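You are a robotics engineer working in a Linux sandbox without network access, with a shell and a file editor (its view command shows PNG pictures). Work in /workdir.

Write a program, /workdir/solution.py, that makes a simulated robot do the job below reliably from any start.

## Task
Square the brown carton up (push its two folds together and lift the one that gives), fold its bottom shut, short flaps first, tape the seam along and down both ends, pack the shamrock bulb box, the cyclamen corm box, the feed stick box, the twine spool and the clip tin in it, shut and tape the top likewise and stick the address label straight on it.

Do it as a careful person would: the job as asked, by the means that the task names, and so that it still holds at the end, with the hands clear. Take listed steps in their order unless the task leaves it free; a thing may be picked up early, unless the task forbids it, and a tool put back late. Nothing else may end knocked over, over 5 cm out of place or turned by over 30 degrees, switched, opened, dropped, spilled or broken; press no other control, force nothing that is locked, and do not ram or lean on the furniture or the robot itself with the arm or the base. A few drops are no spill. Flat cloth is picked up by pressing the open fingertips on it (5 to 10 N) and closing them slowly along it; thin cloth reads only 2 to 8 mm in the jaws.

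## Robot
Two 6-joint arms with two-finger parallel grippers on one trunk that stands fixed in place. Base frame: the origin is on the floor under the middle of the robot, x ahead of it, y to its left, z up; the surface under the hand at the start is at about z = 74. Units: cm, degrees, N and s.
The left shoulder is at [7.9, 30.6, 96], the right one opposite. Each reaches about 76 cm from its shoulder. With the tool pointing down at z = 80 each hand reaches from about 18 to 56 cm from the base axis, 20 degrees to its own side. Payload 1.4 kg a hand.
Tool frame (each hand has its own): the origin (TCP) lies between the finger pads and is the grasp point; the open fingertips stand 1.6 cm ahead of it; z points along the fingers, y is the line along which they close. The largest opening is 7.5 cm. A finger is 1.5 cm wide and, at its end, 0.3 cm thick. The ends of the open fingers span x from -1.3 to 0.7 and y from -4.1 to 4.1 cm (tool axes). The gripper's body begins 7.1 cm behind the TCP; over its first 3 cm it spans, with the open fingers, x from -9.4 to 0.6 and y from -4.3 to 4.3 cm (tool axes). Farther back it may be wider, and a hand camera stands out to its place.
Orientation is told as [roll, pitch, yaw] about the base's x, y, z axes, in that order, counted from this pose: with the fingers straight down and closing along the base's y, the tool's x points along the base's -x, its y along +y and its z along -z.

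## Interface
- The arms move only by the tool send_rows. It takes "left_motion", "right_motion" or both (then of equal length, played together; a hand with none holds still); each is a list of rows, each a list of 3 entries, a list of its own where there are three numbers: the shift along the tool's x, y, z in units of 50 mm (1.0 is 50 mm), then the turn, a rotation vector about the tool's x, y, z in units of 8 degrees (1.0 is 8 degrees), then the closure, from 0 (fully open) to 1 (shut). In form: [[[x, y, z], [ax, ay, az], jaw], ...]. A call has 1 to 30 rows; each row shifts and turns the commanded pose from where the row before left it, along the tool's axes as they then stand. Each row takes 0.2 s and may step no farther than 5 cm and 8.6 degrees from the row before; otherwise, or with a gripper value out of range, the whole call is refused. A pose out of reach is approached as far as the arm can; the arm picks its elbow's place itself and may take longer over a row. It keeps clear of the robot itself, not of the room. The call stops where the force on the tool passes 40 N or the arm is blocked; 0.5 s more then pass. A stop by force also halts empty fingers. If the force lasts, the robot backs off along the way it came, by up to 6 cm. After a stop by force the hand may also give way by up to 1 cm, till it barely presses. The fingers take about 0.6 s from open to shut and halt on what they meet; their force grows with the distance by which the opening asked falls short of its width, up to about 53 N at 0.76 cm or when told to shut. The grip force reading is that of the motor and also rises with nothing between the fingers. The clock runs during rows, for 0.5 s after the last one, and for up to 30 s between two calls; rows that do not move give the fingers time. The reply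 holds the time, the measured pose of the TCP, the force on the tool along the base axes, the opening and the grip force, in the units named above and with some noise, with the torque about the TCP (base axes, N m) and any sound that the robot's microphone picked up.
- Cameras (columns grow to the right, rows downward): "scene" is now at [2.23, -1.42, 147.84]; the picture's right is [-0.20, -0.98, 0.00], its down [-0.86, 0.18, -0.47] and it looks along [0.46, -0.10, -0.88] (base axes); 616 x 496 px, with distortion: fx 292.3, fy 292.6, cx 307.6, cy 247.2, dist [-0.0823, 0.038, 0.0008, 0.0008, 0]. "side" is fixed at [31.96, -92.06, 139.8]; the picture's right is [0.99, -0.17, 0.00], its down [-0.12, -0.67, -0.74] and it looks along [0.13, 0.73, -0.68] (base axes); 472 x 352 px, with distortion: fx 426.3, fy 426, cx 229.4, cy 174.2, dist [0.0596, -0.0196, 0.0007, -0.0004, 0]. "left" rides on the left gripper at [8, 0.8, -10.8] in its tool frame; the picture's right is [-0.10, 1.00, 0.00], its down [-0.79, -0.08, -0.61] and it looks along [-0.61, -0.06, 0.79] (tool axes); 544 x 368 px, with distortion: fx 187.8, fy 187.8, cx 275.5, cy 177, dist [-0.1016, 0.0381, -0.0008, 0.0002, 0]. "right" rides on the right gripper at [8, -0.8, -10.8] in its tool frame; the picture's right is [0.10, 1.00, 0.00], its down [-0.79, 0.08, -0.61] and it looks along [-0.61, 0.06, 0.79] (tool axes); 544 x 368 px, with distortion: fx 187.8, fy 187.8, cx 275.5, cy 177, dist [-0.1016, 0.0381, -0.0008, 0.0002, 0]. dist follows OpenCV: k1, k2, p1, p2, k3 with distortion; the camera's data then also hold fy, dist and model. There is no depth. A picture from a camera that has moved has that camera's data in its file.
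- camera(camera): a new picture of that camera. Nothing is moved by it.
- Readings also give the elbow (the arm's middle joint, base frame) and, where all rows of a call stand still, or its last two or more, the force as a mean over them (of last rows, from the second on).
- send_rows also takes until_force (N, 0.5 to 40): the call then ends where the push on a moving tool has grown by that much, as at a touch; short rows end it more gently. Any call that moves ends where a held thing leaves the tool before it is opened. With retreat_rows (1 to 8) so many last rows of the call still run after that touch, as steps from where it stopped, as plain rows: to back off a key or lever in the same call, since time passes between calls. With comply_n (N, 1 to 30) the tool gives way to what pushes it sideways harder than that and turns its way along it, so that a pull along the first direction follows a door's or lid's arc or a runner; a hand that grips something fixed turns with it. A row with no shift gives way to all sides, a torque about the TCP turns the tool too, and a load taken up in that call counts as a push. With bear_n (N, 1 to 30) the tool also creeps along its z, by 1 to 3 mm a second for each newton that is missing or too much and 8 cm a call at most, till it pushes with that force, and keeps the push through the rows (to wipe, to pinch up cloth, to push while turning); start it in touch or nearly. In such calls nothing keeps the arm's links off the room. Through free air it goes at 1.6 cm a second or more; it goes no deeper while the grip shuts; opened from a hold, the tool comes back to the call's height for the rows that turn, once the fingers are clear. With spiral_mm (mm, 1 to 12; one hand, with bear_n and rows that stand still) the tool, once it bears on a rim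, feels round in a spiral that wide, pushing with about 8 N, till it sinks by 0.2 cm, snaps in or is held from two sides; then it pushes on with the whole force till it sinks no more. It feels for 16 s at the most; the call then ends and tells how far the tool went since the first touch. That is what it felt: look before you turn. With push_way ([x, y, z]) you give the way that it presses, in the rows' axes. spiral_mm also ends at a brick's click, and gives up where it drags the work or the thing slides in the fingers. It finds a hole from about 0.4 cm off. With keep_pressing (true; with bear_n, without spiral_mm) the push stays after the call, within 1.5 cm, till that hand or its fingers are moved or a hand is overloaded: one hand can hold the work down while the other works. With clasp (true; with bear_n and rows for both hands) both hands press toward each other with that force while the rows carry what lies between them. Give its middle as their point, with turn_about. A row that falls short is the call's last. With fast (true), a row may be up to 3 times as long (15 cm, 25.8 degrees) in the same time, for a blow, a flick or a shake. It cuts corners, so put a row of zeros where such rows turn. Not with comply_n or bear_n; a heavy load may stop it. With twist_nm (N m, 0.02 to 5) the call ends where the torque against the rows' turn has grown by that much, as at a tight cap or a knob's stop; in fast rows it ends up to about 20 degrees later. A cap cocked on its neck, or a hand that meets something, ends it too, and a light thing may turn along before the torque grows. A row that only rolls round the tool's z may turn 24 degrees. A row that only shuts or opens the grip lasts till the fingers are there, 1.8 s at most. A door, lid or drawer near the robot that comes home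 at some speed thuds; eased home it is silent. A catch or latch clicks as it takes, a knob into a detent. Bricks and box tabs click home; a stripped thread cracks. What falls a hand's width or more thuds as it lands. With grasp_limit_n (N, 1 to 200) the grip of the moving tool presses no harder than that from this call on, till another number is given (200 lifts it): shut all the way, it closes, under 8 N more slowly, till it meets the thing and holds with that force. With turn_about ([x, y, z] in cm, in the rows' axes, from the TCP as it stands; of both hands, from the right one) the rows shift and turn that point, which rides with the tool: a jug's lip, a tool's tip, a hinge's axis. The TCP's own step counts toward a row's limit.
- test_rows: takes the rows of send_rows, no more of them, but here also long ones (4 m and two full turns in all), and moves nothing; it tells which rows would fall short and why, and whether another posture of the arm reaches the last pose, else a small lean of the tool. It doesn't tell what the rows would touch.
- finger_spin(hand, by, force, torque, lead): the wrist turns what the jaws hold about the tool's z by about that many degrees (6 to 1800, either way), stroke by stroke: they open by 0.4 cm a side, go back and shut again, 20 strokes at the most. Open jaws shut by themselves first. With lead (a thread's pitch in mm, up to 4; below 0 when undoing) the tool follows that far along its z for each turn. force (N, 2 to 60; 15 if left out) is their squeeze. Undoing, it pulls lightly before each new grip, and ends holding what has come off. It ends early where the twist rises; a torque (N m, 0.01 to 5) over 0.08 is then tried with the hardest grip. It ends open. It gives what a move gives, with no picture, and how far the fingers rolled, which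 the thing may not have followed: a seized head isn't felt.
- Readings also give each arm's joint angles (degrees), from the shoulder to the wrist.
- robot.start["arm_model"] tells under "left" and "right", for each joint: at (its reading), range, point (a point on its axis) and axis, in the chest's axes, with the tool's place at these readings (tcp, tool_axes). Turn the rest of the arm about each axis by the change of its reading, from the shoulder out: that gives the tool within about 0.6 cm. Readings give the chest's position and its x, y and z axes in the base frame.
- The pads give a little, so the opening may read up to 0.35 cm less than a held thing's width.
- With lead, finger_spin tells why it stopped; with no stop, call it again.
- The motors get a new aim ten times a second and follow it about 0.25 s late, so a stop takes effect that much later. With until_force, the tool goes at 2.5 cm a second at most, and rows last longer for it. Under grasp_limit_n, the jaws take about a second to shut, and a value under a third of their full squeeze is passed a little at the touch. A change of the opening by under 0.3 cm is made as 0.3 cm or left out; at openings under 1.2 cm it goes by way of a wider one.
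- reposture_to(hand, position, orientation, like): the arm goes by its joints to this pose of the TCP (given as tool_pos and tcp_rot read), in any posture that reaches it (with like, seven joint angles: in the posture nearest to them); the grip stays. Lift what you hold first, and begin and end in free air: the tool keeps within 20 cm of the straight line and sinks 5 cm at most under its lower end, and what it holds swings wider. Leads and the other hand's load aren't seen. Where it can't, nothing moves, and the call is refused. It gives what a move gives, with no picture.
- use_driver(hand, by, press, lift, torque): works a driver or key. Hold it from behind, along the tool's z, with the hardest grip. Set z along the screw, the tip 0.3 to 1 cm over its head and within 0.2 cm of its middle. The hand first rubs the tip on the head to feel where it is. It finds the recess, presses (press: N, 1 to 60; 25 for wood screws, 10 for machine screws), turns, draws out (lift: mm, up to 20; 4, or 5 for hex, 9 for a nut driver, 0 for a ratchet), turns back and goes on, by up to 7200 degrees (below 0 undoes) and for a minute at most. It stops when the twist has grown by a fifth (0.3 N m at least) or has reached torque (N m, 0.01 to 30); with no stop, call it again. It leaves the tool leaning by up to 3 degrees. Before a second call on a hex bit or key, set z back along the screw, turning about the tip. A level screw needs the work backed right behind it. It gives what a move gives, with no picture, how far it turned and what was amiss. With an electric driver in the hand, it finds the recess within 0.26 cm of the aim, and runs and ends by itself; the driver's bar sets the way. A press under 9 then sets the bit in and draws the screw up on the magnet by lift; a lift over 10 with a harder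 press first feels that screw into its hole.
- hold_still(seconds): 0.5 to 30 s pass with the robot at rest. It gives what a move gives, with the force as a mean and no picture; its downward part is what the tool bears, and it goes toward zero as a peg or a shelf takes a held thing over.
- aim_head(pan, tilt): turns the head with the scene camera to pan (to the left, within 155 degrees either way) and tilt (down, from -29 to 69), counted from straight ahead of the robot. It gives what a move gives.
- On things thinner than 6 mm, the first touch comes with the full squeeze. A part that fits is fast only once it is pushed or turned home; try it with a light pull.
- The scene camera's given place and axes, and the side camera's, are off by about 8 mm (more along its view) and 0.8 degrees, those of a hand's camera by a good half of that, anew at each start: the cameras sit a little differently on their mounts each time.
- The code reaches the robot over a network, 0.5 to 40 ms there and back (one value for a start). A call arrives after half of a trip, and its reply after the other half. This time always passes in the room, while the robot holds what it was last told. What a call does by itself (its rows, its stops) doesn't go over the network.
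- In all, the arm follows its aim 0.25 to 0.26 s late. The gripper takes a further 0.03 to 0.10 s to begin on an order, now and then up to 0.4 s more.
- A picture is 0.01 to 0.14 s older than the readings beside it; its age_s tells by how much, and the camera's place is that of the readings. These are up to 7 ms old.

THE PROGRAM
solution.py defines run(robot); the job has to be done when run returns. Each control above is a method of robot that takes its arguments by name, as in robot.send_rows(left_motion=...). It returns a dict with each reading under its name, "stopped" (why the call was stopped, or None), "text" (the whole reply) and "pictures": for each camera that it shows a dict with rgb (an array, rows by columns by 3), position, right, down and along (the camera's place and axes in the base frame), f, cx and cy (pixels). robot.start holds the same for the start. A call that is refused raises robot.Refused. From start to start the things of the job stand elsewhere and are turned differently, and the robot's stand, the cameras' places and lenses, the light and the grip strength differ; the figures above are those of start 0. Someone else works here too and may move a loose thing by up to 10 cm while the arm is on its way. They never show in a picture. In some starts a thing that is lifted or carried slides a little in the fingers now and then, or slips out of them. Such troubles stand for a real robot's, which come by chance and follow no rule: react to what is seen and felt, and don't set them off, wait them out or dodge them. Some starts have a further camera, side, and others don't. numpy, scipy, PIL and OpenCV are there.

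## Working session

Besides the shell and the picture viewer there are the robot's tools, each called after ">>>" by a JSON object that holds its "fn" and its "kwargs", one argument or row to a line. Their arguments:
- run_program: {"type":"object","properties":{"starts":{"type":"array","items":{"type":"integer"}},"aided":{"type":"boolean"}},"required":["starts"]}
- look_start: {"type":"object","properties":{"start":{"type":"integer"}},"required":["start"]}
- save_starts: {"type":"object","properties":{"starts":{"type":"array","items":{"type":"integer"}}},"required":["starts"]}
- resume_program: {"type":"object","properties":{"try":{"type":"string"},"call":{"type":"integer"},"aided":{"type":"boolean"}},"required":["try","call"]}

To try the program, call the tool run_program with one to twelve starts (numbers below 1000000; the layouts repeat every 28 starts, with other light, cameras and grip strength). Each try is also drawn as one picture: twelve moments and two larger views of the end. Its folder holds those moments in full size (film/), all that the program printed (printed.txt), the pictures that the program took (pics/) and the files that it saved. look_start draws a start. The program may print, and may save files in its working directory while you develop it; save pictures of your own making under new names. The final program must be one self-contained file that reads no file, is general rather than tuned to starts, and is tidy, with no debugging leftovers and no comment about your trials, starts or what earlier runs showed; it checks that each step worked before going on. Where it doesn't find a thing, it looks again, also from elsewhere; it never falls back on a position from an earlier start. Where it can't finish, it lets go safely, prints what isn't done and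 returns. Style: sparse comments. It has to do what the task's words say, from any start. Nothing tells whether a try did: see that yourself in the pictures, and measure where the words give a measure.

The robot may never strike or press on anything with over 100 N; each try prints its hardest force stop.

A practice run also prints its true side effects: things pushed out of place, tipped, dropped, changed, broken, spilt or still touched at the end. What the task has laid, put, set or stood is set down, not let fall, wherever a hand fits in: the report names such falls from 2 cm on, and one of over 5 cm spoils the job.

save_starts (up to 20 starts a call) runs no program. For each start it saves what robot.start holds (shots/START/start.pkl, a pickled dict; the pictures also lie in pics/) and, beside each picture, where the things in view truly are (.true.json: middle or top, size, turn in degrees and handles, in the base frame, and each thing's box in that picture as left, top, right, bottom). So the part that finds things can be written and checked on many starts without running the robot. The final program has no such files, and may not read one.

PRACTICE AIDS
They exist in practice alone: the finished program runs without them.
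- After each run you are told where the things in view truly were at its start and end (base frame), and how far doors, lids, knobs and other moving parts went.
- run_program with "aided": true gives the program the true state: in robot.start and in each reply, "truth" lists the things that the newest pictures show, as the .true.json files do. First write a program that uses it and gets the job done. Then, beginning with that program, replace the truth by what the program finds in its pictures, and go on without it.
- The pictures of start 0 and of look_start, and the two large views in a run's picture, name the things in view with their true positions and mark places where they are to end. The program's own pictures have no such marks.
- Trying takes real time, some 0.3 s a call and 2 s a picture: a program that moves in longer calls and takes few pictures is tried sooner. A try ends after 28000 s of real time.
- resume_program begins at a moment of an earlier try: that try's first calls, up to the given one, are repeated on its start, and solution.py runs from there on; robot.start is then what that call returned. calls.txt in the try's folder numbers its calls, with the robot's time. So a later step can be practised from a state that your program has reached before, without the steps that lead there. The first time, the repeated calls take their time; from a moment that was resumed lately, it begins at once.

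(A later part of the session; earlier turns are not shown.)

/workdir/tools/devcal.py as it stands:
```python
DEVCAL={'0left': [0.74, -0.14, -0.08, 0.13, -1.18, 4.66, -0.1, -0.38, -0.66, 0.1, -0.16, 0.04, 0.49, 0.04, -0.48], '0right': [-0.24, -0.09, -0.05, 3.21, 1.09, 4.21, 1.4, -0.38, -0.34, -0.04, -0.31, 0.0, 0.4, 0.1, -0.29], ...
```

```bash
cd /workdir && cat src/f_see.py
```

```text
def sample(image, pixels):
    pixels = np.asarray(pixels, np.float32)
    return cv2.remap(np.asarray(image, np.float32), pixels[..., 0], pixels[..., 1], cv2.INTER_LINEAR)


def prism(middle, radius, height, sides=16):
    ring = np.array([heading(a) for a in np.arange(sides) * 360 / sides]) * radius
    return np.vstack([middle + ring + Z * height / 2, middle + ring - Z * height / 2])


def hulls(cam, solids, z):
    """For each convex solid, its outline on the plane and the numbers of the corners that make it."""
    first = 0
    for solid in solids:
        flat = cam.cast(solid, z)[:, :2]
        order = cv2.convexHull(flat.astype(np.float32), returnPoints=False).ravel()
        yield flat[order], order + first
        first += len(solid)


def outline(cam, solids, step):
    """Points on the solids' common outline, as weights of their corners, with their pixels and outward normals."""
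    corners = np.vstack(solids)
    shapes = list(hulls(cam, solids, TABLE))
    weights, outs = [], []
    for flat, order in shapes:
        for a, b, edge in zip(order, np.roll(order, -1), np.roll(flat, -1, 0) - flat):
            shares = np.arange(0.5, np.linalg.norm(corners[a] - corners[b]) / step + 0.2)
            part = np.zeros((len(shares), len(corners)))
            part[:, b] = shares / max(len(shares), 1)
            part[:, a] = 1 - part[:, b]
            weights.append(part)
            outs.append(np.tile(unit([edge[1], -edge[0], 1e-9]), (len(shares), 1)))
    weights, outs = np.vstack(weights), np.vstack(outs)
    points = cam.cast(weights @ corners, TABLE)
    free = (points - cam.pos) @ cam.R[:, 2] > 3
    for flat, _ in shapes:
        edges, to = np.roll(flat, -1, 0) - flat, (points + outs * 0.3)[:, None, :2] - flat
        free &= (edges[:, 0] * to[..., 1] - edges[:, 1] * to[..., 0]).min(1) < 0
    pixels = cam.project(points)
    along = cam.project(points + np.cross(Z, outs) * 0.1) - pixels
    normals = along[:, ::-1] * (-1, 1) / (np.linalg.norm(along, axis=1, keepdims=True) + 1e-9)
    free &= ((pixels > 5) & (pixels < np.array(cam.rgb.shape[1::-1]) - 6)).all(1)
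    return weights[free], pixels[free], normals[free]


def borders(cam, solids, inside, outside, reach, step):
    """Finds the step from one colour to the other within some pixels of the outline."""
    weights, pixels, normals = outline(cam, solids, step)
    if not len(pixels):
        return weights, pixels, normals, 0
    span = np.arange(-reach - 5, reach + 5.1, 0.5)
    lines = pixels[:, None] + normals[:, None] * span[:, None]
    kernel = np.r_[np.ones(6), np.zeros(9)][None] / 6
    match = np.minimum(cv2.filter2D(sample(inside, lines), -1, kernel), cv2.filter2D(sample(outside, lines), -1, kernel[:, ::-1]))
    match *= np.abs(span) <= reach
    blend = cv2.filter2D(sample(outside, lines) - sample(inside, lines), -1, np.sign(np.arange(-4.0, 5))[None]) / 8
    rows, at = np.arange(len(pixels)), np.argmax((match > 0.7) * (2 + blend - 0.4 * np.abs(span) / reach), 1)
    found = match[rows, at] > 0.7
    colours = sample(cam.smooth, lines)[rows[:, None], np.clip(at[:, None] + np.arange(-6, 7), 0, len(span) - 1)]
    before, after = colours[:, :2].mean(1, keepdims=True), colours[:, -2:].mean(1, keepdims=True)
    shares = ((colours - after) * (before - after)).sum(2) / (((before - after) ** 2).sum(2) + 1e-6)
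    offsets = span[at] + 0.5 * (np.clip(shares[:, 2:-2], 0, 1).sum(1) - 4.5)
    return weights[found], (pixels + normals * offsets[:, None])[found], normals[found], len(pixels)


def misses(cam, solids, border):
    weights, pixels, normals, _ = border
    return ((cam.project(weights @ np.vstack(solids)) - pixels) * normals).sum(1)


def refine(cams, shape, guess, inside, spread, reaches=(5, 3, 2), step=0.5):
    """Fits the shape's values to its borders with the table. Gives them, their deviations and the share of the outline seen."""
    values, spread = np.array(guess, float), np.array(spread, float)
    masks = [(cam.mask(*inside) & ~own_hand(cam), cam.mask("table") & ~cam.mask(*inside)) for cam in cams]
    for reach in reaches:
        found = [borders(cam, shape(values), *pair, reach, step) for cam, pair in zip(cams, masks)]
        for scale in (0.5 * reach, 0.25 * reach):
            trials = [shape(values + change) for change in np.vstack([0 * spread, np.diag(spread) * 0.002])]
            r, *moved = (np.concatenate([misses(cam, solids, border) for cam, border in zip(cams, found)]) for solids in trials)
            J = (np.array(moved) - r).T / 0.002
            weights = 0.5 / (1 + (r / scale) ** 2) ** 2
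            cover = np.linalg.inv((J.T * weights) @ J + np.eye(len(values)))
            values = values - spread * (cover @ ((J.T * weights) @ r + (values - guess) / spread))
    return values, spread * np.sqrt(np.diag(cover)), (np.abs(r) < 1.2).sum() / max(1, sum(border[3] for border in found))


def plan_view(cam, image, middle, half, z, cell):
    """The image as a map of the level plane: rows along x, columns along y."""
    steps = np.arange(-round(half / cell), round(half / cell) + 1) * cell
    points = np.stack(np.broadcast_arrays(middle[0] + steps[:, None], middle[1] + steps, z), -1)
    return sample(image, cam.project(points)) * ((points - cam.pos) @ cam.R[:, 2] > 3)


def search(cam, shape, guess, score, reach, turns, cell=0.4, rim=1.6):
    """The place (x, y, yaw) near the guess where the shape best covers what scores high and is rimmed by what scores low."""
    best = (-np.inf,)
    z = np.vstack(shape(guess))[:, 2].mean()
    size = np.linalg.norm(cam.cast(np.vstack(shape(guess)), z)[:, :2] - guess[:2], axis=1).max() + rim + 1
    seen, count = plan_view(cam, score, guess, size + reach, z, cell), round(size / cell)
    for yaw in guess[2] + np.asarray(turns):
        body = np.zeros((2 * count + 1,) * 2, np.uint8)
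        for flat, _ in hulls(cam, shape(vec(*guess[:2], yaw)), z):
            cv2.fillConvexPoly(body, np.int32(((flat - guess[:2]) / cell + count)[:, ::-1] * 16), 1, shift=4)
        around = cv2.dilate(body, cv2.getStructuringElement(cv2.MORPH_ELLIPSE, (2 * round(rim / cell) + 1,) * 2)) - body
        fits = cv2.matchTemplate(seen, np.float32(body / body.sum() - around / around.sum()), cv2.TM_CCORR)
        at = np.unravel_index(fits.argmax(), fits.shape)
        best = max(best, (fits.max(), *(guess[:2] + (np.array(at) - len(fits) // 2) * cell), yaw))
    return np.array(best[1:]), best[0]


def flat_carton(place):
    """The four panels of the folded tube, flaps and all; the place is that of the wall on the table."""
    ex, ey = heading(place[2]), heading(place[2] + 90)
    panels = ((-11.7, 0, 12.3, 0, 13.7), (12.3, 0, 29.2, 0.6, 13.3), (-11.7, 0.35, 5.3, 0.95, 13.3), (5.3, 0.95, 29.2, 0.95, 13.7))
    return [np.array([vec(*place[:2], TABLE + z + up) + ex * s + ey * w for s, z in (p[:2], p[2:4]) for w in (-p[4], p[4]) for up in (0, CARD)])
            for p in panels]


def table_box(front, left, thick=2.35):
    return Box((front + 35, left - 60, TABLE - thick / 2), np.eye(3), (70, 120, thick))


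def own_hand(cam):
    """The part of a hand camera's picture that the hand may fill."""
    mask = np.zeros(cam.rgb.shape[:2], np.uint8)
    if cam.name in HANDS:
        p, R = cam.reading
        fingers, body = hand_points(round(cam.opening, 1))
        seen = (cam.pos, cam.R)
        cam.pos, cam.R = cam.given
        for part in (*np.split(fingers, 2), body[body[:, 0] < 1]):
            cv2.fillConvexPoly(mask, cv2.convexHull(np.int32(cam.project(part @ R.T + p))), 1)
        cam.pos, cam.R = seen
    return cv2.dilate(mask, np.ones((21, 21))) > 0


ARM_SPREAD = vec(0.8, 0.25, 0.25, 2.5, 2.5, 2.5, 1.0, 1.0, 0.5, 0.4, 0.4, 0.4, 0.4, 0.4, 0.4)
HEAD_SPREAD = vec(0.7, 0.7, 0.7, 0.8, 0.8, 1.2)


def calibrate(rig, cams, table, flat, reaches):
    """Fits the errors of the head and the arms to the outlines of the table and the flat carton in all pictures."""
    parts = {"scene": slice(5, 11), "left": slice(11, 26), "right": slice(26, 41)}
    spread = np.r_[np.full(5, 20.0), HEAD_SPREAD, ARM_SPREAD, ARM_SPREAD]
    mean = np.r_[table, flat, np.zeros(36)]
    values = np.r_[table, flat, rig.head_error, rig.arms["left"].errors, rig.arms["right"].errors]
    masks = []
    for cam in cams:
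        green, card, free = cam.mask("table"), cam.mask("card"), ~own_hand(cam)
        masks.append([(green, ~green & ~card & free), (card, green)])

    def shapes(v):
        return [table_box(*v[:2]).corners()], flat_carton(v[2:5])

    def residuals(cam, found, v):
        rig.place(cam, v[parts[cam.name]])
        return np.concatenate([misses(cam, solids, border) for solids, border in zip(shapes(v), found)])

    for reach in reaches:
        found = [[borders(rig.place(cam, values[parts[cam.name]]), solids, *pair, reach, step)
                  for solids, pair, step in zip(shapes(values), pairs, (2, 1))] for cam, pairs in zip(cams, masks)]
        for scale in reach * vec(0.8, 0.4, 0.2):
            normal, slope, left = np.diag(spread ** -2.0), (values - mean) / spread ** 2, []
            for cam, border in zip(cams, found):
                used = np.r_[0:5, parts[cam.name]]
                r = residuals(cam, border, values)
                J = np.column_stack([residuals(cam, border, values + step) - r for step in np.eye(41)[used] * 0.01]) / 0.01
                weights = 1 / (1 + (r / scale) ** 2) ** 2 / (1 + scale ** 2)
                # No picture counts for more than the arm's play allows.
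                play = J[:, -6:] * 0.1
                W = np.diag(weights) - (play.T * weights).T @ np.linalg.solve(np.eye(6) + (play.T * weights) @ play, play.T * weights)
                normal[np.ix_(used, used)] += J.T @ W @ J
                slope[used] += J.T @ W @ r
                left.append(r)
            values = values - np.linalg.solve(normal, slope)
    rig.head_error = values[parts["scene"]]
    for h in HANDS:
        rig.arms[h].errors = values[parts[h]]
        rig.sync(h)
    for cam in cams:
        rig.place(cam)
    return values[:2], values[2:5], left


def find_table(cam):
    """The x of the table's front edge and the y of its left one."""
    score = np.float32(cam.mask("table"))
    return search(cam, lambda place: [table_box(*(place[:2] + (-35, 60))).corners()], vec(62, -22, 0), score, 25, [0], 0.5, 4)[0][:2] + (-35, 60)


def find_flat(cam, near=None):
    score = np.float32(cam.mask("card")) - cam.mask("table")
    place, fit = search(cam, flat_carton, vec(45, -20, -90) if near is None else near, score, 24, np.arange(-45, 46, 3), 0.6, 2.4)
    return place if fit > 1.1 else None


ITEMS = {"shamrock bulb box": ("green", (7.5, 4.8, 4.0)), "cyclamen corm box": ("pink", (7.5, 4.8, 4.0)),
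         "feed stick box": ("blue", (9.0, 4.2, 2.4)), "twine spool": ("tan", (4.8, 4.8, 3.8)), "clip tin": ("yellow", (5.4, 5.4, 3.0))}
LABEL = vec(11.4, 7.6, 0.02)


def covered(cam, solids, grow=0):
    """The pixels that the solids fill."""
    mask = np.zeros(cam.rgb.shape[:2], np.uint8)
    for flat, _ in hulls(cam, solids, TABLE):
        rim = edge_points(np.c_[flat, np.full(len(flat), TABLE)], True, 2)
        cv2.fillPoly(mask, [np.int32(np.clip(cam.project(rim), -2000, 2000) * 16)], 1, shift=4)
    return cv2.dilate(mask, np.ones((2 * grow + 1,) * 2)) > 0


def locate(cam, shape, guess, reach, turns, colours, others=(), ignore=None, least=0.6, cell=0.4):
    """Looks for a thing of these colours on the table. Gives its place, or None."""
    free = ~own_hand(cam) if ignore is None else ~own_hand(cam) & ~ignore
    score = np.float32((cam.mask(*colours) - 0.3 * cam.mask("table")) * free)
    place, _ = search(cam, shape, np.array(guess, float), score, reach, turns, cell * 1.5)
    score = np.float32((cam.mask(*colours) + 0.7 * cam.mask(*others, *colours) - 0.3 * cam.mask("table")) * free)
    place, _ = search(cam, shape, vec(*place[:2], guess[2]), score, 3.5, turns, cell)
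    scale = np.clip(cam.K[0, 0] / np.linalg.norm(cam.pos - vec(*place[:2], TABLE)), 3, 8)
    place, _, seen = refine([cam], shape, place, colours + others, (1.5, 1.5, 10), (scale, 3, 2))
    body = covered(cam, shape(place))
    filled = (cam.mask(*colours) & body & free).sum() / max(1, (body & free).sum())
    return place if seen > 0.25 and filled > least else None


def item_shape(size):
    if size[0] == size[1]:
        return lambda place: [prism(vec(*place[:2], TABLE + size[2] / 2), size[0] / 2, size[2])]
    return lambda place: [Box(vec(*place[:2], TABLE + size[2] / 2), turn(Z, place[2]), size).corners()]


def find_item(cam, name, near, reach, ignore=None):
    colour, size = ITEMS[name]
    turns = [0] if size[0] == size[1] else np.arange(-90, 90, 7.5)
    others = ("white", "print") if colour == "green" else ("white",)
    place = locate(cam, item_shape(size), vec(*near[:2], 0), reach, turns, (colour,), others, ignore, 0.12 if colour == "green" else 0.3)
    return None if place is None else Item(name, vec(*place[:2], TABLE + size[2] / 2), place[2], size)


def gun_shape(place):
    middle, axes = lying_gun(place)
    return [Box(middle + axes @ vec(-8.8, -1.65, 0), axes, (13.1, 2.3, 3.3)).corners(), prism(middle + axes @ vec(3.9, 1, 0), 5.25, 4.8, 24)]


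def lying_gun(place):
    return vec(*place[:2], TABLE + 2.9), turn(Z, place[2])


def find_gun(cam, near, reach, ignore=None):
    return locate(cam, gun_shape, near, reach, np.arange(-180, 180, 5), ("red", "tape"), (), ignore, 0.5)


def feeder_shape(place):
    """The place is that of the label, which points away from the robot."""
    axes = turn(Z, place[2])
    top = vec(*place[:2], TABLE + 7.5)
    return [Box(top + axes @ vec(2.85, 0, -3.75), axes, (10.7, 11.8, 7.5)).corners(), Box(top, axes, LABEL).corners()]


def find_feeder(cam, near, reach, ignore=None):
    return locate(cam, feeder_shape, near, reach, np.arange(-45, 46, 5), ("grey", "white"), (), ignore)


def poster_box(place, height=29.7):
    axes = turn(Z, place[2]) @ turn(Y, 27)
    return Box(vec(*place[:2], TABLE) + axes @ vec(0.2, 0, height / 2), axes, (0.4, 42, height))


def find_poster(cam, table):
    guess = vec(table[0] + 44, table[1] - 60, 0)
    return locate(cam, lambda place: [poster_box(place, 8).corners()], guess, 20, np.arange(-24, 25, 3), ("grey", "white"), ("card",), None, 0.3)


def track(cams, guess, reach=4.0, turns=14.0, flaps=(), shear=0.0, hidden=None):
    """The carton on the table near the guess, with the angles of some upper flaps. Also gives deviations and the share seen."""
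    def carton(v):
        loose = guess.but(shear=guess.shear + v[3]).folded(dict(zip(flaps, v[4:])))
        return loose.but(middle=vec(*v[:2], 0), axes=turn(Z, v[2]) @ guess.axes).on_table()

    def shape(v):
        return [box.corners() for box in carton(v).panels()]

    cam, angles = cams[0], np.r_[0, guess.flaps[guess.upper, list(flaps)]]
    score = np.float32(cam.mask("card", "tape")) - cam.mask("table")
    place, _ = search(cam, lambda p: shape(np.r_[p, angles]), vec(*guess.middle[:2], 0), score, reach, np.linspace(-turns, turns, 2 * round(turns / 3) + 1))
    spread = np.r_[2, 2, 6, shear + 1e-3, np.full(len(flaps), 20)]
    values, errors, seen = refine(cams, shape, np.r_[place, angles], ("card", "tape"), spread, (10, 6, 3, 2), 0.7)
    return carton(values), errors, seen
```

```bash
cd /workdir && cat src/g_square.py src/h_fold.py
```

```text
def pressed(poses, jaw, forces, point=TIP):
    forces = np.broadcast_to(forces, (len(poses), 3))
    return [(p, R, jaw, (force, point)) for (p, R), force in zip(poses, forces)]


def spun(z, x, angles=(0, -50, 50, -100, 100)):
    return [aim(z, turn(z, a) @ x) for a in angles]


class Hands:
    def __init__(self, rig, room):
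        self.rig, self.room = rig, room

    def must(self, paths, **options):
        if not self.rig.follow(paths, **options):
            raise Failed(f"a move was cut short: {self.rig.last['stopped'] or 'out of reach'}")

    def square(self, flat, shift):
        """Pushes the folds together, lifts the right one and folds the tube well past square, so that it stays open."""
        rig, room = self.rig, self.room
        ex, ey = flat.axes[:, 0], flat.axes[:, 2]
        foot = flat.wall(0)[0] * vec(1, 1, 0) + Z * TABLE
        line = foot - ey * 3

        def way(angle):
            return ex * cos(angle) + Z * sin(angle)

        # angle, share of the shift, push along the wall and across it, the right hand's lean
        steps = [(2.4, 0, 17, 0, 10), (9, 0, 17, 2, 10), (15, 0, 15, 3.5, 10), (26, 0, 12, 3.5, 10), (36, 0, 9, 3, 10),
                 (47, 0.1, 8, 3, 7), (60, 0.5, 7, 3, 0), (75, 1, 8, 3, -10), (90, 1, 10, 3, -23),
                 (105, 1, 10, 2.5, -35), (120, 1, 7, 2.5, -42), (138, 1, 4, 2.5, -46)]
        scenes = [lying_carton(foot + ex * shift * s[1], ex, s[0]).panels() for s in steps]
        tips = [line + ex * (12.1 + shift * s) + way(a) * 17.2 + Z * 0.6 for a, s, *_ in steps]
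        axes = [aim(-way(90 - s[4]) + ey * 0.15, -ey) for s in steps]
        flank = vec(0, -0.8 * np.sign(axes[0][:, 1] @ ex), 0.4)
        right = room.stroke("right", tips, [axes], scenes, point=flank, stiff=(6, 0.7, 6), other=())
        report(room,'right',right)
        right = pressed(right, 1, [way(a + 90) * across - way(a) * along for a, _, along, across, _ in steps], flank)
        tips = [line + ex * (shift * s - 12.6) + Z * (0.6 * (a > 40) + 0.1) for a, s, *_ in steps[:9]]
        leans = [(turn(Z, a) @ ex, sign) for a, sign in ((0, 1), (0, -1), (25, -1), (50, -1), (65, -1))]
        choices = [aim(d * sin(33) - Z * cos(33), cross(Z, d) * sign) for d, sign in leans]
        left = room.stroke("left", tips[:3], choices, scenes, stiff=(20, 20, 20), wanted=1.5, other=())
        report(room,'left',left)
        left += room.stroke("left", tips[3:], [left[-1][1]], scenes[3:], after=left[-1][1], other=())
        report(room,'left',left)
        left = pressed(left, 1, [(ex * cos(a) - Z * 0.35) * n if a < 40 else ex * 6 for a, _, n, *_ in steps[:9]])

        for hand, path, out in (("left", left, -ex), ("right", right, ex)):
            room.travel(hand, path[0][0] + out * 1.5 + Z * 9, *path[0][1:3], extra=scenes[0])
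        self.must({"left": [(left[0][0] - ex * 1.3 + Z,), (left[0][0] - ex * 1.3, None, None, (-Z * 3, TIP))],
                   "right": [(right[0][0] + ex * 1.5 + Z,), (right[0][0] + ex * 1.5, None, None, (-Z, TIP))]}, step=1.5)
        self.must({"left": [(*left[0][:3], (ex * 5 - Z * 4, TIP))], "right": [(*right[0][:3], (-ex * 3 - Z, flank))]}, step=0.3)
        show(rig,'touch')
        self.must({"left": [(None, None, None, (ex * n - Z * 6, TIP)) for n in (7, 9, 12, 15, 17)],
                   "right": [(None, None, None, (-ex * n, flank)) for n in (6, 9, 12, 15, 17)]})
        self.must({"left": left[1:5], "right": right[1:5]}, step=0.6)
        show(rig,'36'); rig.look('scene'); c=true_carton(lying_carton(foot,ex,36))
        if c.shear<15: raise Failed('plank')
        self.must({"left": left[5:], "right": right[5:9]}, step=0.7)
        show(rig,'90'); rig.look('scene'); c=true_carton(c)
        p, R = left[-1][:2]
        self.must({"left": [(p - ex * 2 + Z, R, 1, NO_PUSH), (p - ex * 5 + Z * 10,), (p - ex * 18 + Z * 18 - ey * 6,)]})
        self.must({"right": right[9:]}, step=0.6)
        rig.wait(2)
        show(rig,'over',['right']); rig.look('scene'); true_carton(c)
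        p, R = right[8][:2]
        self.must({"right": right[10:7:-1] + [(p, R, 1, NO_PUSH)]}, step=0.8)
        self.must({"right": [(p + way(30) * 5,), (p + way(30) * 9 + Z * 3,)]}, step=0.6)
        return lying_carton(foot + ex * shift, ex, 88)

    def clasp_poses(self, states, spot):
        """Two left fingertips and the shut right ones on the end walls, at the same spot of each."""
        room = self.room
        scenes = [c.panels() for c in states]
        tips = {h: [c.middle + c.axes @ vec(side * (LONG + CARD) / 2, *spot) for c in states] for h, side in zip(HANDS, (-1, 1))}
        sides = [(k, sign) for k in (2, 1) for sign in (1, -1) if max(sign * c.axes[2, k] for c in states) < 0.3 and (k == 2 or abs(spot[1]) < 1.6)]
        choices = [[aim(c.axes[:, 0], c.axes[:, k] * sign) @ turn(Y, 20) for c in states] for k, sign in sides]
        left = room.stroke("left", tips["left"], choices, scenes, opening=5.6, stiff=(30, 0.4, 30), play=30, other=())
        report(room,'left',left)
        cost = room.cost
        ex = states[0].axes[:, 0]
        right = room.stroke("right", tips["right"], spun(cross(Z, ex) * 0.7 - ex - Z * 0.5, -Z), scenes, stiff=(0.6, 0.6, 0.3), other=())
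        report(room,'right',right)
        return left, right, cost + room.cost

    def tip_over(self, carton, place, ex, degrees, spot, lift=2.0, force=8.0):
        """Lifts the carton between both hands, turns it about its seam and sets it down at the place."""
        rig, room = self.rig, self.room
        carton = carton.but(shear=90.0).on_table()
        yaw = np.degrees(np.arctan2(cross(carton.axes[:, 0], ex)[2], carton.axes[:, 0] @ ex))
        states = [carton]
        for s in np.linspace(0, 1, 7):
            axes = turn(Z, yaw * s) @ carton.axes @ turn(X, degrees * s)
            states.append(carton.but(middle=carton.middle + (vec(*place[:2], 0) - carton.middle) * s, axes=axes).on_table(lift))
        states.append(states[-1].on_table(-0.2))
        left, right, _ = self.clasp_poses(states, spot)
        ways = np.array([c.axes[:, 0] for c in states])
        paths = {"left": pressed(left, 0.25, ways * force), "right": pressed(right, 1, -ways * force)}
        out = {"left": -1, "right": 1}
        for h in HANDS:
            room.travel(h, paths[h][0][0] + ways[0] * out[h] * 4, *paths[h][0][1:3], wanted=2.5, extra=carton.panels())
        self.must({h: [paths[h][0][:3]] for h in HANDS}, step=0.7)
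        self.must({h: [(None, None, None, (paths[h][0][3][0] * k / 5, TIP)) for k in range(1, 6)] for h in HANDS})
        show(rig,'clasp'); rig.look('scene'); true_carton(states[0])
        self.must({h: paths[h][1:5] for h in HANDS}, step=1.0, spin=4)
        show(rig,'half'); rig.look('scene'); true_carton(states[4])
        self.must({h: paths[h][5:-1] for h in HANDS}, step=1.0, spin=4)
        show(rig,'turned'); rig.look('scene'); true_carton(states[-2])
        self.must({h: paths[h][-1:] for h in HANDS}, step=0.5)
        self.must({h: [(None, None, None, (paths[h][-1][3][0] * k / 4, TIP)) for k in (3, 2, 1, 0)] for h in HANDS})
        self.must({h: [(paths[h][-1][0] + ways[-1] * out[h] * 4,)] for h in HANDS}, step=0.8)
        return states[-1].on_table()


HEEL = vec(-5, 0, -1.85)


class Folder(Hands):
    def flap_stroke(self, hand, carton, i, angles, choices, force, radius=6.7, shift=0.0, **more):
        tips, scenes, forces = [], [], []
        for a in angles:
            hinge, _, way, out = carton.flap(carton.upper, i, a)
            tips.append(hinge + way * radius + out * 0.4 + carton.axes[:, 0] * shift)
            scenes.append(carton.folded({i: a}).panels())
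            forces.append(-out * force)
        poses = self.room.stroke(hand, tips, choices, scenes, **more)
        report(self.room,hand,poses,f'flap{i}')
        return pressed(poses, 1, forces)

    def approach(self, hand, pose, offset, carton, wanted=2.5):
        self.room.travel(hand, pose[0] + offset, pose[1], pose[2], wanted=wanted, extra=carton.panels())

    def fold_short(self, carton, peak):
        angles = np.linspace(0, peak, 10)
        paths = {}
        for hand, i in zip(HANDS, (3, 1)):
            out = carton.wall(i)[2]
            axes = [aim(-out * sin(lean) - Z * cos(lean), out) for lean in np.interp(angles, (0, 135), (55, 12))]
            paths[hand] = self.flap_stroke(hand, carton, i, angles, [axes], 3.0, other=())
            self.approach(hand, paths[hand][0], out * 3, carton)
        self.must(paths, step=0.8)
        self.must({h: [p[:3] + (NO_PUSH,) for p in path[:1:-1]] for h, path in paths.items()}, step=1.2)
        return carton.folded({1: peak * 0.55, 3: peak * 0.55})

    def pinch_poses(self, carton, i, angles, **more):
        """The left hand on the left edge of a long flap, rolling with it."""
        ex = carton.frame()[0]
        flaps = [carton.flap(carton.upper, i, a) for a in angles]
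        tips = [hinge + way * 7 - ex * 10.8 for hinge, _, way, _ in flaps]
        choices = [[aim(ex * cos(dip) - way * sin(dip), -way) for _, _, way, _ in flaps] for dip in (10, 25, 0)]
        scenes = [carton.panels(without=[(carton.upper, i)])] * len(angles)
        poses = self.room.stroke("left", tips, choices, scenes, point=np.zeros(3), opening=0.4, stiff=(40, 4, 40), **more)
        report(self.room,'left',poses,f'pinch{i}')
        return pressed(poses, 1, -Z * 2)

    def take_flap(self, carton, pose):
        p, R = pose[:2]
        self.approach("left", (p, R, 0.4), -R[:, 2] * 6, carton, 2)
        self.must({"left": [(p,)]}, step=1)
        self.must({"left": [(p, R, 1)]})
        show(self.rig,'pinch',['left'])

    def leave_flap(self, path):
        p, R = path[3][:2]
        self.must({"left": [q[:3] + (NO_PUSH,) for q in path[:2:-1]]}, step=1, spin=5)
        self.must({"left": [(p, R, 0.6)]})
        self.must({"left": [(p - R[:, 2] * 6,)]}, step=1)

    def fold_long(self, carton):
        rig = self.rig
        ex, ey, top = carton.frame()
        near, far = carton.sides()
        flat = carton.folded({1: 90, 3: 90})
        R = aim(-ex * sin(37) - Z * cos(37), Z)
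        bar = (top + ey * 2.2 - Z * 0.8 - R @ HEEL, R, 1, (-Z * 4, HEEL))
        above = self.room.ease("right", top + ey * 2.5 + Z * 10 + ex * 4, R, HEEL, other=(), extra=flat.panels())[:2] + (1, NO_PUSH)
        angles = (0, 14, 28, 42, 55, 66, 76)
        path = self.pinch_poses(flat, near, angles, other=())
        self.take_flap(carton, path[0])
        self.approach("right", above, 0, carton, 2)
        self.must({"right": [(bar[0] + Z * 4, R), bar]}, step=0.8)
        self.must({"left": path[:4]}, step=0.7, spin=4)
        show(rig,'45'); rig.look('scene'); true_carton(carton)
        self.must({"right": [(bar[0] + Z, R, 1, NO_PUSH), (bar[0] + Z * 4,), above, (above[0] + ex * 8 - ey * 4,)]}, step=1.2)
        self.must({"left": path[4:]}, step=0.7, spin=4)
        show(rig,'76',['left']); rig.look('scene'); true_carton(carton)
        self.leave_flap(path)
        rig.look('scene'); carton=true_carton(carton)
        path = self.pinch_poses(carton, far, angles)
        self.take_flap(carton, path[0])
        self.must({"left": path}, step=0.7, spin=4)
        show(rig,'76',['left']); rig.look('scene'); true_carton(carton)
        self.leave_flap(path)
        return carton.folded({near: 41, far: 41})

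    def hold_shut(self, carton):
        """The right hand presses the far flap flat, then the open left hand takes the near one along and holds both."""
        ex, ey, _ = carton.frame()
        near, far = carton.sides()
        angles = (18, 35, 50, 65, 80, 92)
        right = self.flap_stroke("right", carton, far, angles, spun(-ex * 0.7 - Z, -ey), 4, 6.3, 3, stiff=(0.6, 0.6, 0.4), other=())
        self.approach("right", right[0], ey + Z, carton, 2)
        self.must({"right": [right[0][:3]] + right[1:]}, step=0.6)
        carton = carton.folded({far: 90})
        flaps = [carton.flap(carton.upper, near, a) for a in angles]
        tips = [hinge + way * r + out * 0.4 + ey * 3.9 - ex * 8 for (hinge, _, way, out), r in zip(flaps, np.linspace(6, 4.6, 6))]
        scenes = [carton.folded({near: a}).panels() for a in angles]
        choices = [aim(ex * sin(a) - Z * cos(a), -Z) for a in (40, 25)] + [aim(ex * sin(45) - Z * cos(45), Z)]
        poses = self.room.stroke("left", tips, choices, scenes, opening=7.5, stiff=(20, 0.5, 20))
        report(self.room,'left',poses,'hold')
        left = pressed(poses, 0, [-f[3] * n for f, n in zip(flaps, (0, 3, 4, 5, 7, 12))])
        self.approach("left", left[0], Z * 3.5, carton, 1.5)
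        self.must({"left": left + [()]}, step=0.6)
        p = right[-1][0]
        self.must({"right": [(p, None, 1, NO_PUSH), (p + Z * 5 + ex * 2,)]}, step=1.2)
        return carton.folded({0: 90, 1: 90, 2: 90, 3: 90})
```

```bash
cd /workdir && cat src/i_tape.py src/j_pack.py; cat tools/mk.sh; ls exp tools src
```

```text
SOFT_GRIP, FULL_GRIP = 12, 200
ROLLER, ROLLER_RADIUS, GUN_WEIGHT = vec(14.15, -5.05, 0), 1.2, 4.2
GUN_POINTS = np.array([(3.9 + 5.25 * cos(a), 1 + 5.25 * sin(a), z) for z in (-2.9, 2.9) for a in range(0, 360, 30)]
                      + [p for z in (-2.9, 2.9) for p in ((15.3, -5, z), (14.15, -6.2, z), (13.2, -2.4, z), (-15.3, -1.65, z / 2))])
CARRY_GRIP = (vec(-6.4, -1.65, 0.1), rpy(0, -45, 0))
WORK_GRIP = (vec(-6.4, -1.65, -0.3), turn(Y, -15) @ rpy(0, 0, 180))


def gripping(gun, grip):
    return gun[0] + gun[1] @ grip[0], gun[1] @ grip[1]


def gun_at(roller, way, tilt):
    """The gun upright on its roller, rolling along a level way; a negative tilt leans the handle ahead."""
    axes = aim(cross(Z, way), way * sin(tilt) - Z * cos(tilt))
    return roller - axes @ ROLLER, axes


def gun_boxes(gun):
    middle, axes = gun
    return {"gun head": Box(middle + axes @ vec(7, 0, 0), axes, (17, 12.5, 5.8)),
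            "gun handle": Box(middle + axes @ vec(-8.4, -1.65, 0), axes, (14, 3, 3.4))}


class Taper(Folder):
    def take_gun(self, gun, grip):
        rig, room = self.rig, self.room
        p, R = gripping(gun, grip)
        room.boxes.update(gun_boxes(gun))
        room.travel("right", p + Z * 8 - R[:, 2] * 2, R, 0.25, extra=self.carton.panels())
        self.must({"right": [(p,)]}, step=1.5)
        self.must({"right": [(p, R, 1)]}, grasp_limit_n=FULL_GRIP)
        del room.boxes["gun head"], room.boxes["gun handle"]
        room.held["right"] = (GUN_POINTS - grip[0]) @ grip[1]
        rig.arms["right"].loads["gun"] = (-Z * GUN_WEIGHT, (vec(1, -0.5, 0) - grip[0]) @ grip[1])
        self.must({"right": [(p + Z * 5,)]}, step=1)

    def lay_gun(self, gun, grip):
        rig, room = self.rig, self.room
        p, R = gripping(gun, grip)
        room.travel("right", p + Z * 4, R, extra=self.carton.panels())
        self.must({"right": [(p,)]}, step=1)
        del rig.arms["right"].loads["gun"]
        self.must({"right": [(p,), ()]})
        self.must({"right": [(p, R, 0.25)]})
        self.must({"right": [(p + Z * 8,)]}, step=2)
        room.held["right"] = np.zeros((0, 3))
        room.boxes.update(gun_boxes(gun))

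    def gun_path(self, carton, steps):
        """steps: the roller's place along the seam and above it, the gun's tilt, and the push along the seam and up."""
        ex, _, top = carton.frame()
        point = (ROLLER - WORK_GRIP[0]) @ WORK_GRIP[1]
        return [(*gripping(gun_at(top + ex * s + Z * z, -ex, tilt), WORK_GRIP), 1, (ex * along + Z * up, point)) for s, z, tilt, along, up in steps]

    def hold_aside(self, carton, gun_path):
        """Pins the carton by its far flap, clear of the gun's way."""
        ex, ey, top = carton.frame()
        tip = top - ex * 8.5 + ey * 6.5
        choices = [R for a in (-30, -50) for R in spun(turn(Z, a) @ ex * sin(52) - Z * cos(52), -Z, (-55, 0, 55))]
        poses = self.room.stroke("left", [tip], choices, [carton.panels()], stiff=(0.6, 0.6, 0.3), wanted=3, other=gun_path)
        report(self.room,'left',poses,'aside')
        p, R = poses[0]
        self.approach("left", (p, R, 1), Z * 4, carton, 2)
        self.must({"left": [(p,), (p, R, 1, (-Z * 6, TIP)), (p, R, 1, (-Z * 13, TIP))]}, step=0.8)

    def tape(self, carton):
        rig, room = self.rig, self.room
        ex, ey, top = carton.frame()

        def roll(steps, brace=None):
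            paths = {"right": self.gun_path(carton, steps)}
            if brace is not None:
                paths["left"] = [(None, None, None, (ex * brace - Z * 13, TIP))]
            self.must(paths, step=0.6, spin=3)
            p,R=rig.pose('right'); print(Proxy.me.n,'roller',np.array([ex,ey,Z])@(p+R@((ROLLER-WORK_GRIP[0])@WORK_GRIP[1])-top),rig.last.get('heard'))

        def let_go():
            self.must({"left": [(None, None, None, NO_PUSH), (rig.goal["left"][0] + Z * 4 - ex * 1.5,)]}, step=1)

        room.travel("right", *self.gun_path(carton, [(17, -5, 12, 0, 0)])[0][:2], extra=carton.panels(), wanted=2)
        roll([(13.6, -5, 12, 0, 0)], 0)
        roll([(13.5, -5, 12, -6, 0), (13.5, -1.5, 12, -6, 2)], 5)
        roll([(13.5, 0, 12, -3, 2), (13.4, 2.5, 10, 0, 1), (10, 2.5, 6, 0, 0), (10, 1.3, 6, 0, 0)], 1)
        roll([(10, 1.3, 6, 0, -6), (1, 1.3, 0, -1, -6)], 1)
        let_go()
        over = [(-6, 1.3, -15, 0, -6), (-10.5, 1.3, -35, 0, -6), (-12.2, 1.3, -45, 0, -4), (-13.5, 1.6, -50, 0, 0),
                (-14.8, 0.5, -54, 0, 0), (-14.8, -1.8, -55, 0, 0), (-13.5, -1.8, -55, 0, 0)]
        down = [(-13.5, -1.8, -55, 6, 0), (-13.5, -6.7, -55, 6, -1)]
        self.hold_aside(carton, self.gun_path(carton, over[:2] + over[4:5] + down[1:]))
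        roll(over)
        roll(down, -4)
        show(rig,'down'); rig.look('scene'); true_carton(carton)
        roll([(-13.5, -6.7, -42, 5, 0), (-14, -6.7, -28, 4, 0)], -3)
        roll([(-14.2, -6.7, -28, 0, 0), (-18, -5, -28, 0, 0), (-19, 4, -28, 0, 0)], 0)
        let_go()


# along the seam, across it, the fingers' way (toward which end) and their leans
BOX_SLOTS = [(6.5, -3.3, 1, (31, 35, 27)), (6.4, 2.3, 1, (31, 35, 27)), (-6.4, 2.3, -1, (31, 35, 27))]
ROUND_SLOTS = [(-6.4, -3.4, -1, (34, 37)), (-0.7, -3.4, -1, (0, 5))]


def jaw_for(opening):
    return float(np.clip(1 - opening / 7.5, 0, 1))


class Packer(Taper):
    def merit(self, hand, item, pose, extra):
        """How well the hand fits at an item: positive where it reaches and is clear."""
        p, R = pose
        spare = min(self.rig.arms[hand].reach(p + Z * up, R) for up in (0, 4)) - 8
        if spare < 0:
            return spare
        opening = min(7.5, item.size[1] + 2)
        return min(spare / 5, 3, self.room.gap(hand, p, R, opening, skip=("table", "item " + item.name), extra=extra, other=()) - 0.4)

    def pick(self, hand, item, pose, carton):
        rig, room = self.rig, self.room
        p, R = pose
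        jaw = jaw_for(item.size[1] + 2.2)
        room.travel(hand, p + Z * 6, R, jaw, wanted=2, extra=carton.panels())
        self.must({hand: [(p,)]}, step=1.2)
        self.must({hand: [(p, R, 1)]}, grasp_limit_n=SOFT_GRIP)
        show(rig,'grip '+item.name,[hand]); print('    ',rig.last[hand+'_gripper_force'])
        del room.boxes["item " + item.name]
        room.held[hand] = (item.box().corners() - p) @ R
        self.must({hand: [(p + Z * 6,)]}, step=1.5)

    def release(self, hand, item):
        self.must({hand: [(None, None, jaw_for(item.size[1] + 1.0))]})
        self.room.held[hand] = np.zeros((0, 3))
        self.room.boxes["item " + item.name] = item.box()

    def best_packing(self, item, carton, slots):
        ex, ey, _ = carton.frame()
        panels, options = carton.panels(), [(-np.inf,)]
        for slot in slots:
            s, t, side, leans = slot
            placed = item.at(carton.middle + ex * s + ey * t, bearing(ex * side), TABLE + 2 * CARD)
            for lean in leans:
                for yaw in item.yaws():
                    pose = item.grip(yaw, lean)
                    options.append((self.merit("right", item, pose, panels) - 0.3 * leans.index(lean), pose, slot, placed, placed.grip(placed.yaw, lean)))
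        return max(options, key=lambda option: option[0])

    def stow(self, item, placed, pose, carton):
        """Lowers the held item along the carton's middle, then shifts it to its place."""
        ex, ey, _ = carton.frame()
        p, R = pose
        foot = R.T @ (placed.middle - p - Z * placed.size[2] / 2)
        p, R, _ = self.room.ease("right", p + R @ foot, R, foot, item.size[1] + 1, (2, 4, 6), wanted=1.0, skip=("table", "item"), extra=carton.panels(), other=())
        print('     bank',rotvec(pose[1].T@R))
        middle = p - ey * ((p - carton.middle) @ ey) * 0.8
        middle += ex * (np.clip((p - carton.middle) @ ex, -5, 5) - (p - carton.middle) @ ex)
        tips = [middle + Z * up for up in (21.5, 17, 12, 7)]
        poses = self.room.stroke("right", tips, [R], [carton.panels()] * 4, point=np.zeros(3), opening=item.size[1], wanted=1.5, other=())
        report(self.room,'right',poses,'stow')
        self.room.travel("right", *poses[0], wanted=2, extra=carton.panels())
        self.must({"right": poses[1:] + [(p + Z * 4.5, R)]}, step=1.5)
        self.must({"right": [(p - Z * 0.3,), ()]}, step=0.7)
        show(self.rig,'down',['right'])
        self.release("right", placed)
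        self.must({"right": [(p + Z * 4.5,)] + poses[::-1]}, step=2)

    def best_relay(self, item, carton, slots):
        """A way for the left hand to set the item where the right one can take it."""
        panels = carton.panels()
        takes = [(self.merit("left", item, item.grip(yaw, lean, bank), panels) - abs(bank) / 8 - lean / 60, yaw, lean, bank)
                 for yaw in item.yaws() for lean in (0, 15, 30, 40) for bank in ((0,) if item.round else (0, -12, 12, -22, 22))]
        _, yaw, lean, bank = max(takes)
        table, best = self.room.boxes["table"], (-np.inf,)
        others = [b for key, b in self.room.boxes.items() if key not in ("table", "item " + item.name)] + panels
        spots = [vec(x, y, TABLE) for x in range(26, 54, 3) for y in range(-12, 22, 3)]
        spots = [s for s in spots if all(table.distance(s + 5 * d - Z) < 0 for d in (-X, Y)) and min(b.distance(s + Z * 2) for b in others) > 7]
        for spot in sorted(spots, key=lambda s: np.linalg.norm(s - shoulder("right")))[:14]:
            for to in range(-120, 61, 30):
                moved = item.at(spot, to)
                merit = self.merit("left", moved, moved.grip(to, lean, bank), panels)
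                if merit > best[0]:
                    best = max(best, (min(merit, self.best_packing(moved, carton, slots[:1])[0]), moved), key=lambda option: option[0])
                if best[0] > 1.5:
                    break
            if best[0] > 1.5:
                break
        print('relay',item.name,max(takes),best[0],best[1].middle,best[1].yaw)
        return item.grip(yaw, lean, bank), best[1], best[1].grip(best[1].yaw, lean, bank)

    def rest(self, hand, carton):
        p, R = REST[hand]
        if np.linalg.norm(self.rig.goal[hand][0] - p) > 1:
            self.room.travel(hand, p, R, extra=carton.panels())

    def pack(self, items, carton):
        slots = {False: list(BOX_SLOTS), True: list(ROUND_SLOTS)}
        for item in sorted(items, key=lambda i: np.linalg.norm(i.middle - shoulder("right"))):
            free = slots[item.round]
            option = self.best_packing(item, carton, free)
            print('pack',item.name,option[0])
            if option[0] < 0.5:
                take, moved, (p, R) = self.best_relay(item, carton, free)
                self.rest("right", carton)
                self.pick("left", item, take, carton)
                self.room.travel("left", p + Z * 5, R, wanted=2, extra=carton.panels())
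                self.must({"left": [(p - Z * 0.3,), ()]}, step=0.8)
                self.release("left", moved)
                self.must({"left": [(p + Z * 7,)]}, step=2)
                item = moved
                option = self.best_packing(item, carton, free)
            _, take, slot, placed, pose = option
            self.rest("left", carton)
            self.pick("right", item, take, carton)
            self.stow(item, placed, pose, carton)
            free.remove(slot)
            self.rig.look('scene'); truth(self.rig,item.name); print('     wanted',placed.middle,placed.yaw); carton=true_carton(carton)
        return carton


REST = {"left": (vec(32, 40, 100), rpy(0, -25, 0)), "right": (vec(34, -42, 102), rpy(0, -25, 0))}
#!/bin/bash
# usage: mk.sh experiment.py [run_dir call]  -> solution.py = src/* + dbg + experiment (+ replay)
cd /workdir
cat src/*.py tools/devcal.py tools/dbg.py $1 > solution.py
SRC=None; N=0
if [ -n "$2" ]; then SRC="'$(ls -d /workdir/runs/$2*)'"; N=$3; fi
cat >> solution.py <<X

_run = run
def run(robot):
    try: _run(Proxy(robot, $SRC, $N))
    except Exception: print(_tb.format_exc())
X
python3 -m py_compile solution.py
exp:
e1.py
e10.py
e11.py
e12.py
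e13.py
e14.py
e15.py
e16.py
e17.py
e18.py
e19.py
e2.py
e20.py
e21.py
e22.py
e23.py
e24.py
e25.py
e26.py
e27.py
e28.py
e29.py
e3.py
e30.py
e31.py
e32.py
e33.py
e4.py
e5.py
e6.py
e7.py
e8.py
e9.py
e9b.py
pre1.py

src:
a_kin.py
b_rig.py
c_shape.py
d_plan.py
e_things.py
f_see.py
g_square.py
h_fold.py
i_tape.py
j_pack.py

tools:
cal.py
dbg.py
devcal.py
drawlay.py
dry.py
grip.py
gunsearch.py
heard.py
last.sh
layouts.py
ls_starts.py
mk.sh
mont.py
off.py
reach.py
sc.sh
tables.py
vis.py
zoom.py
```

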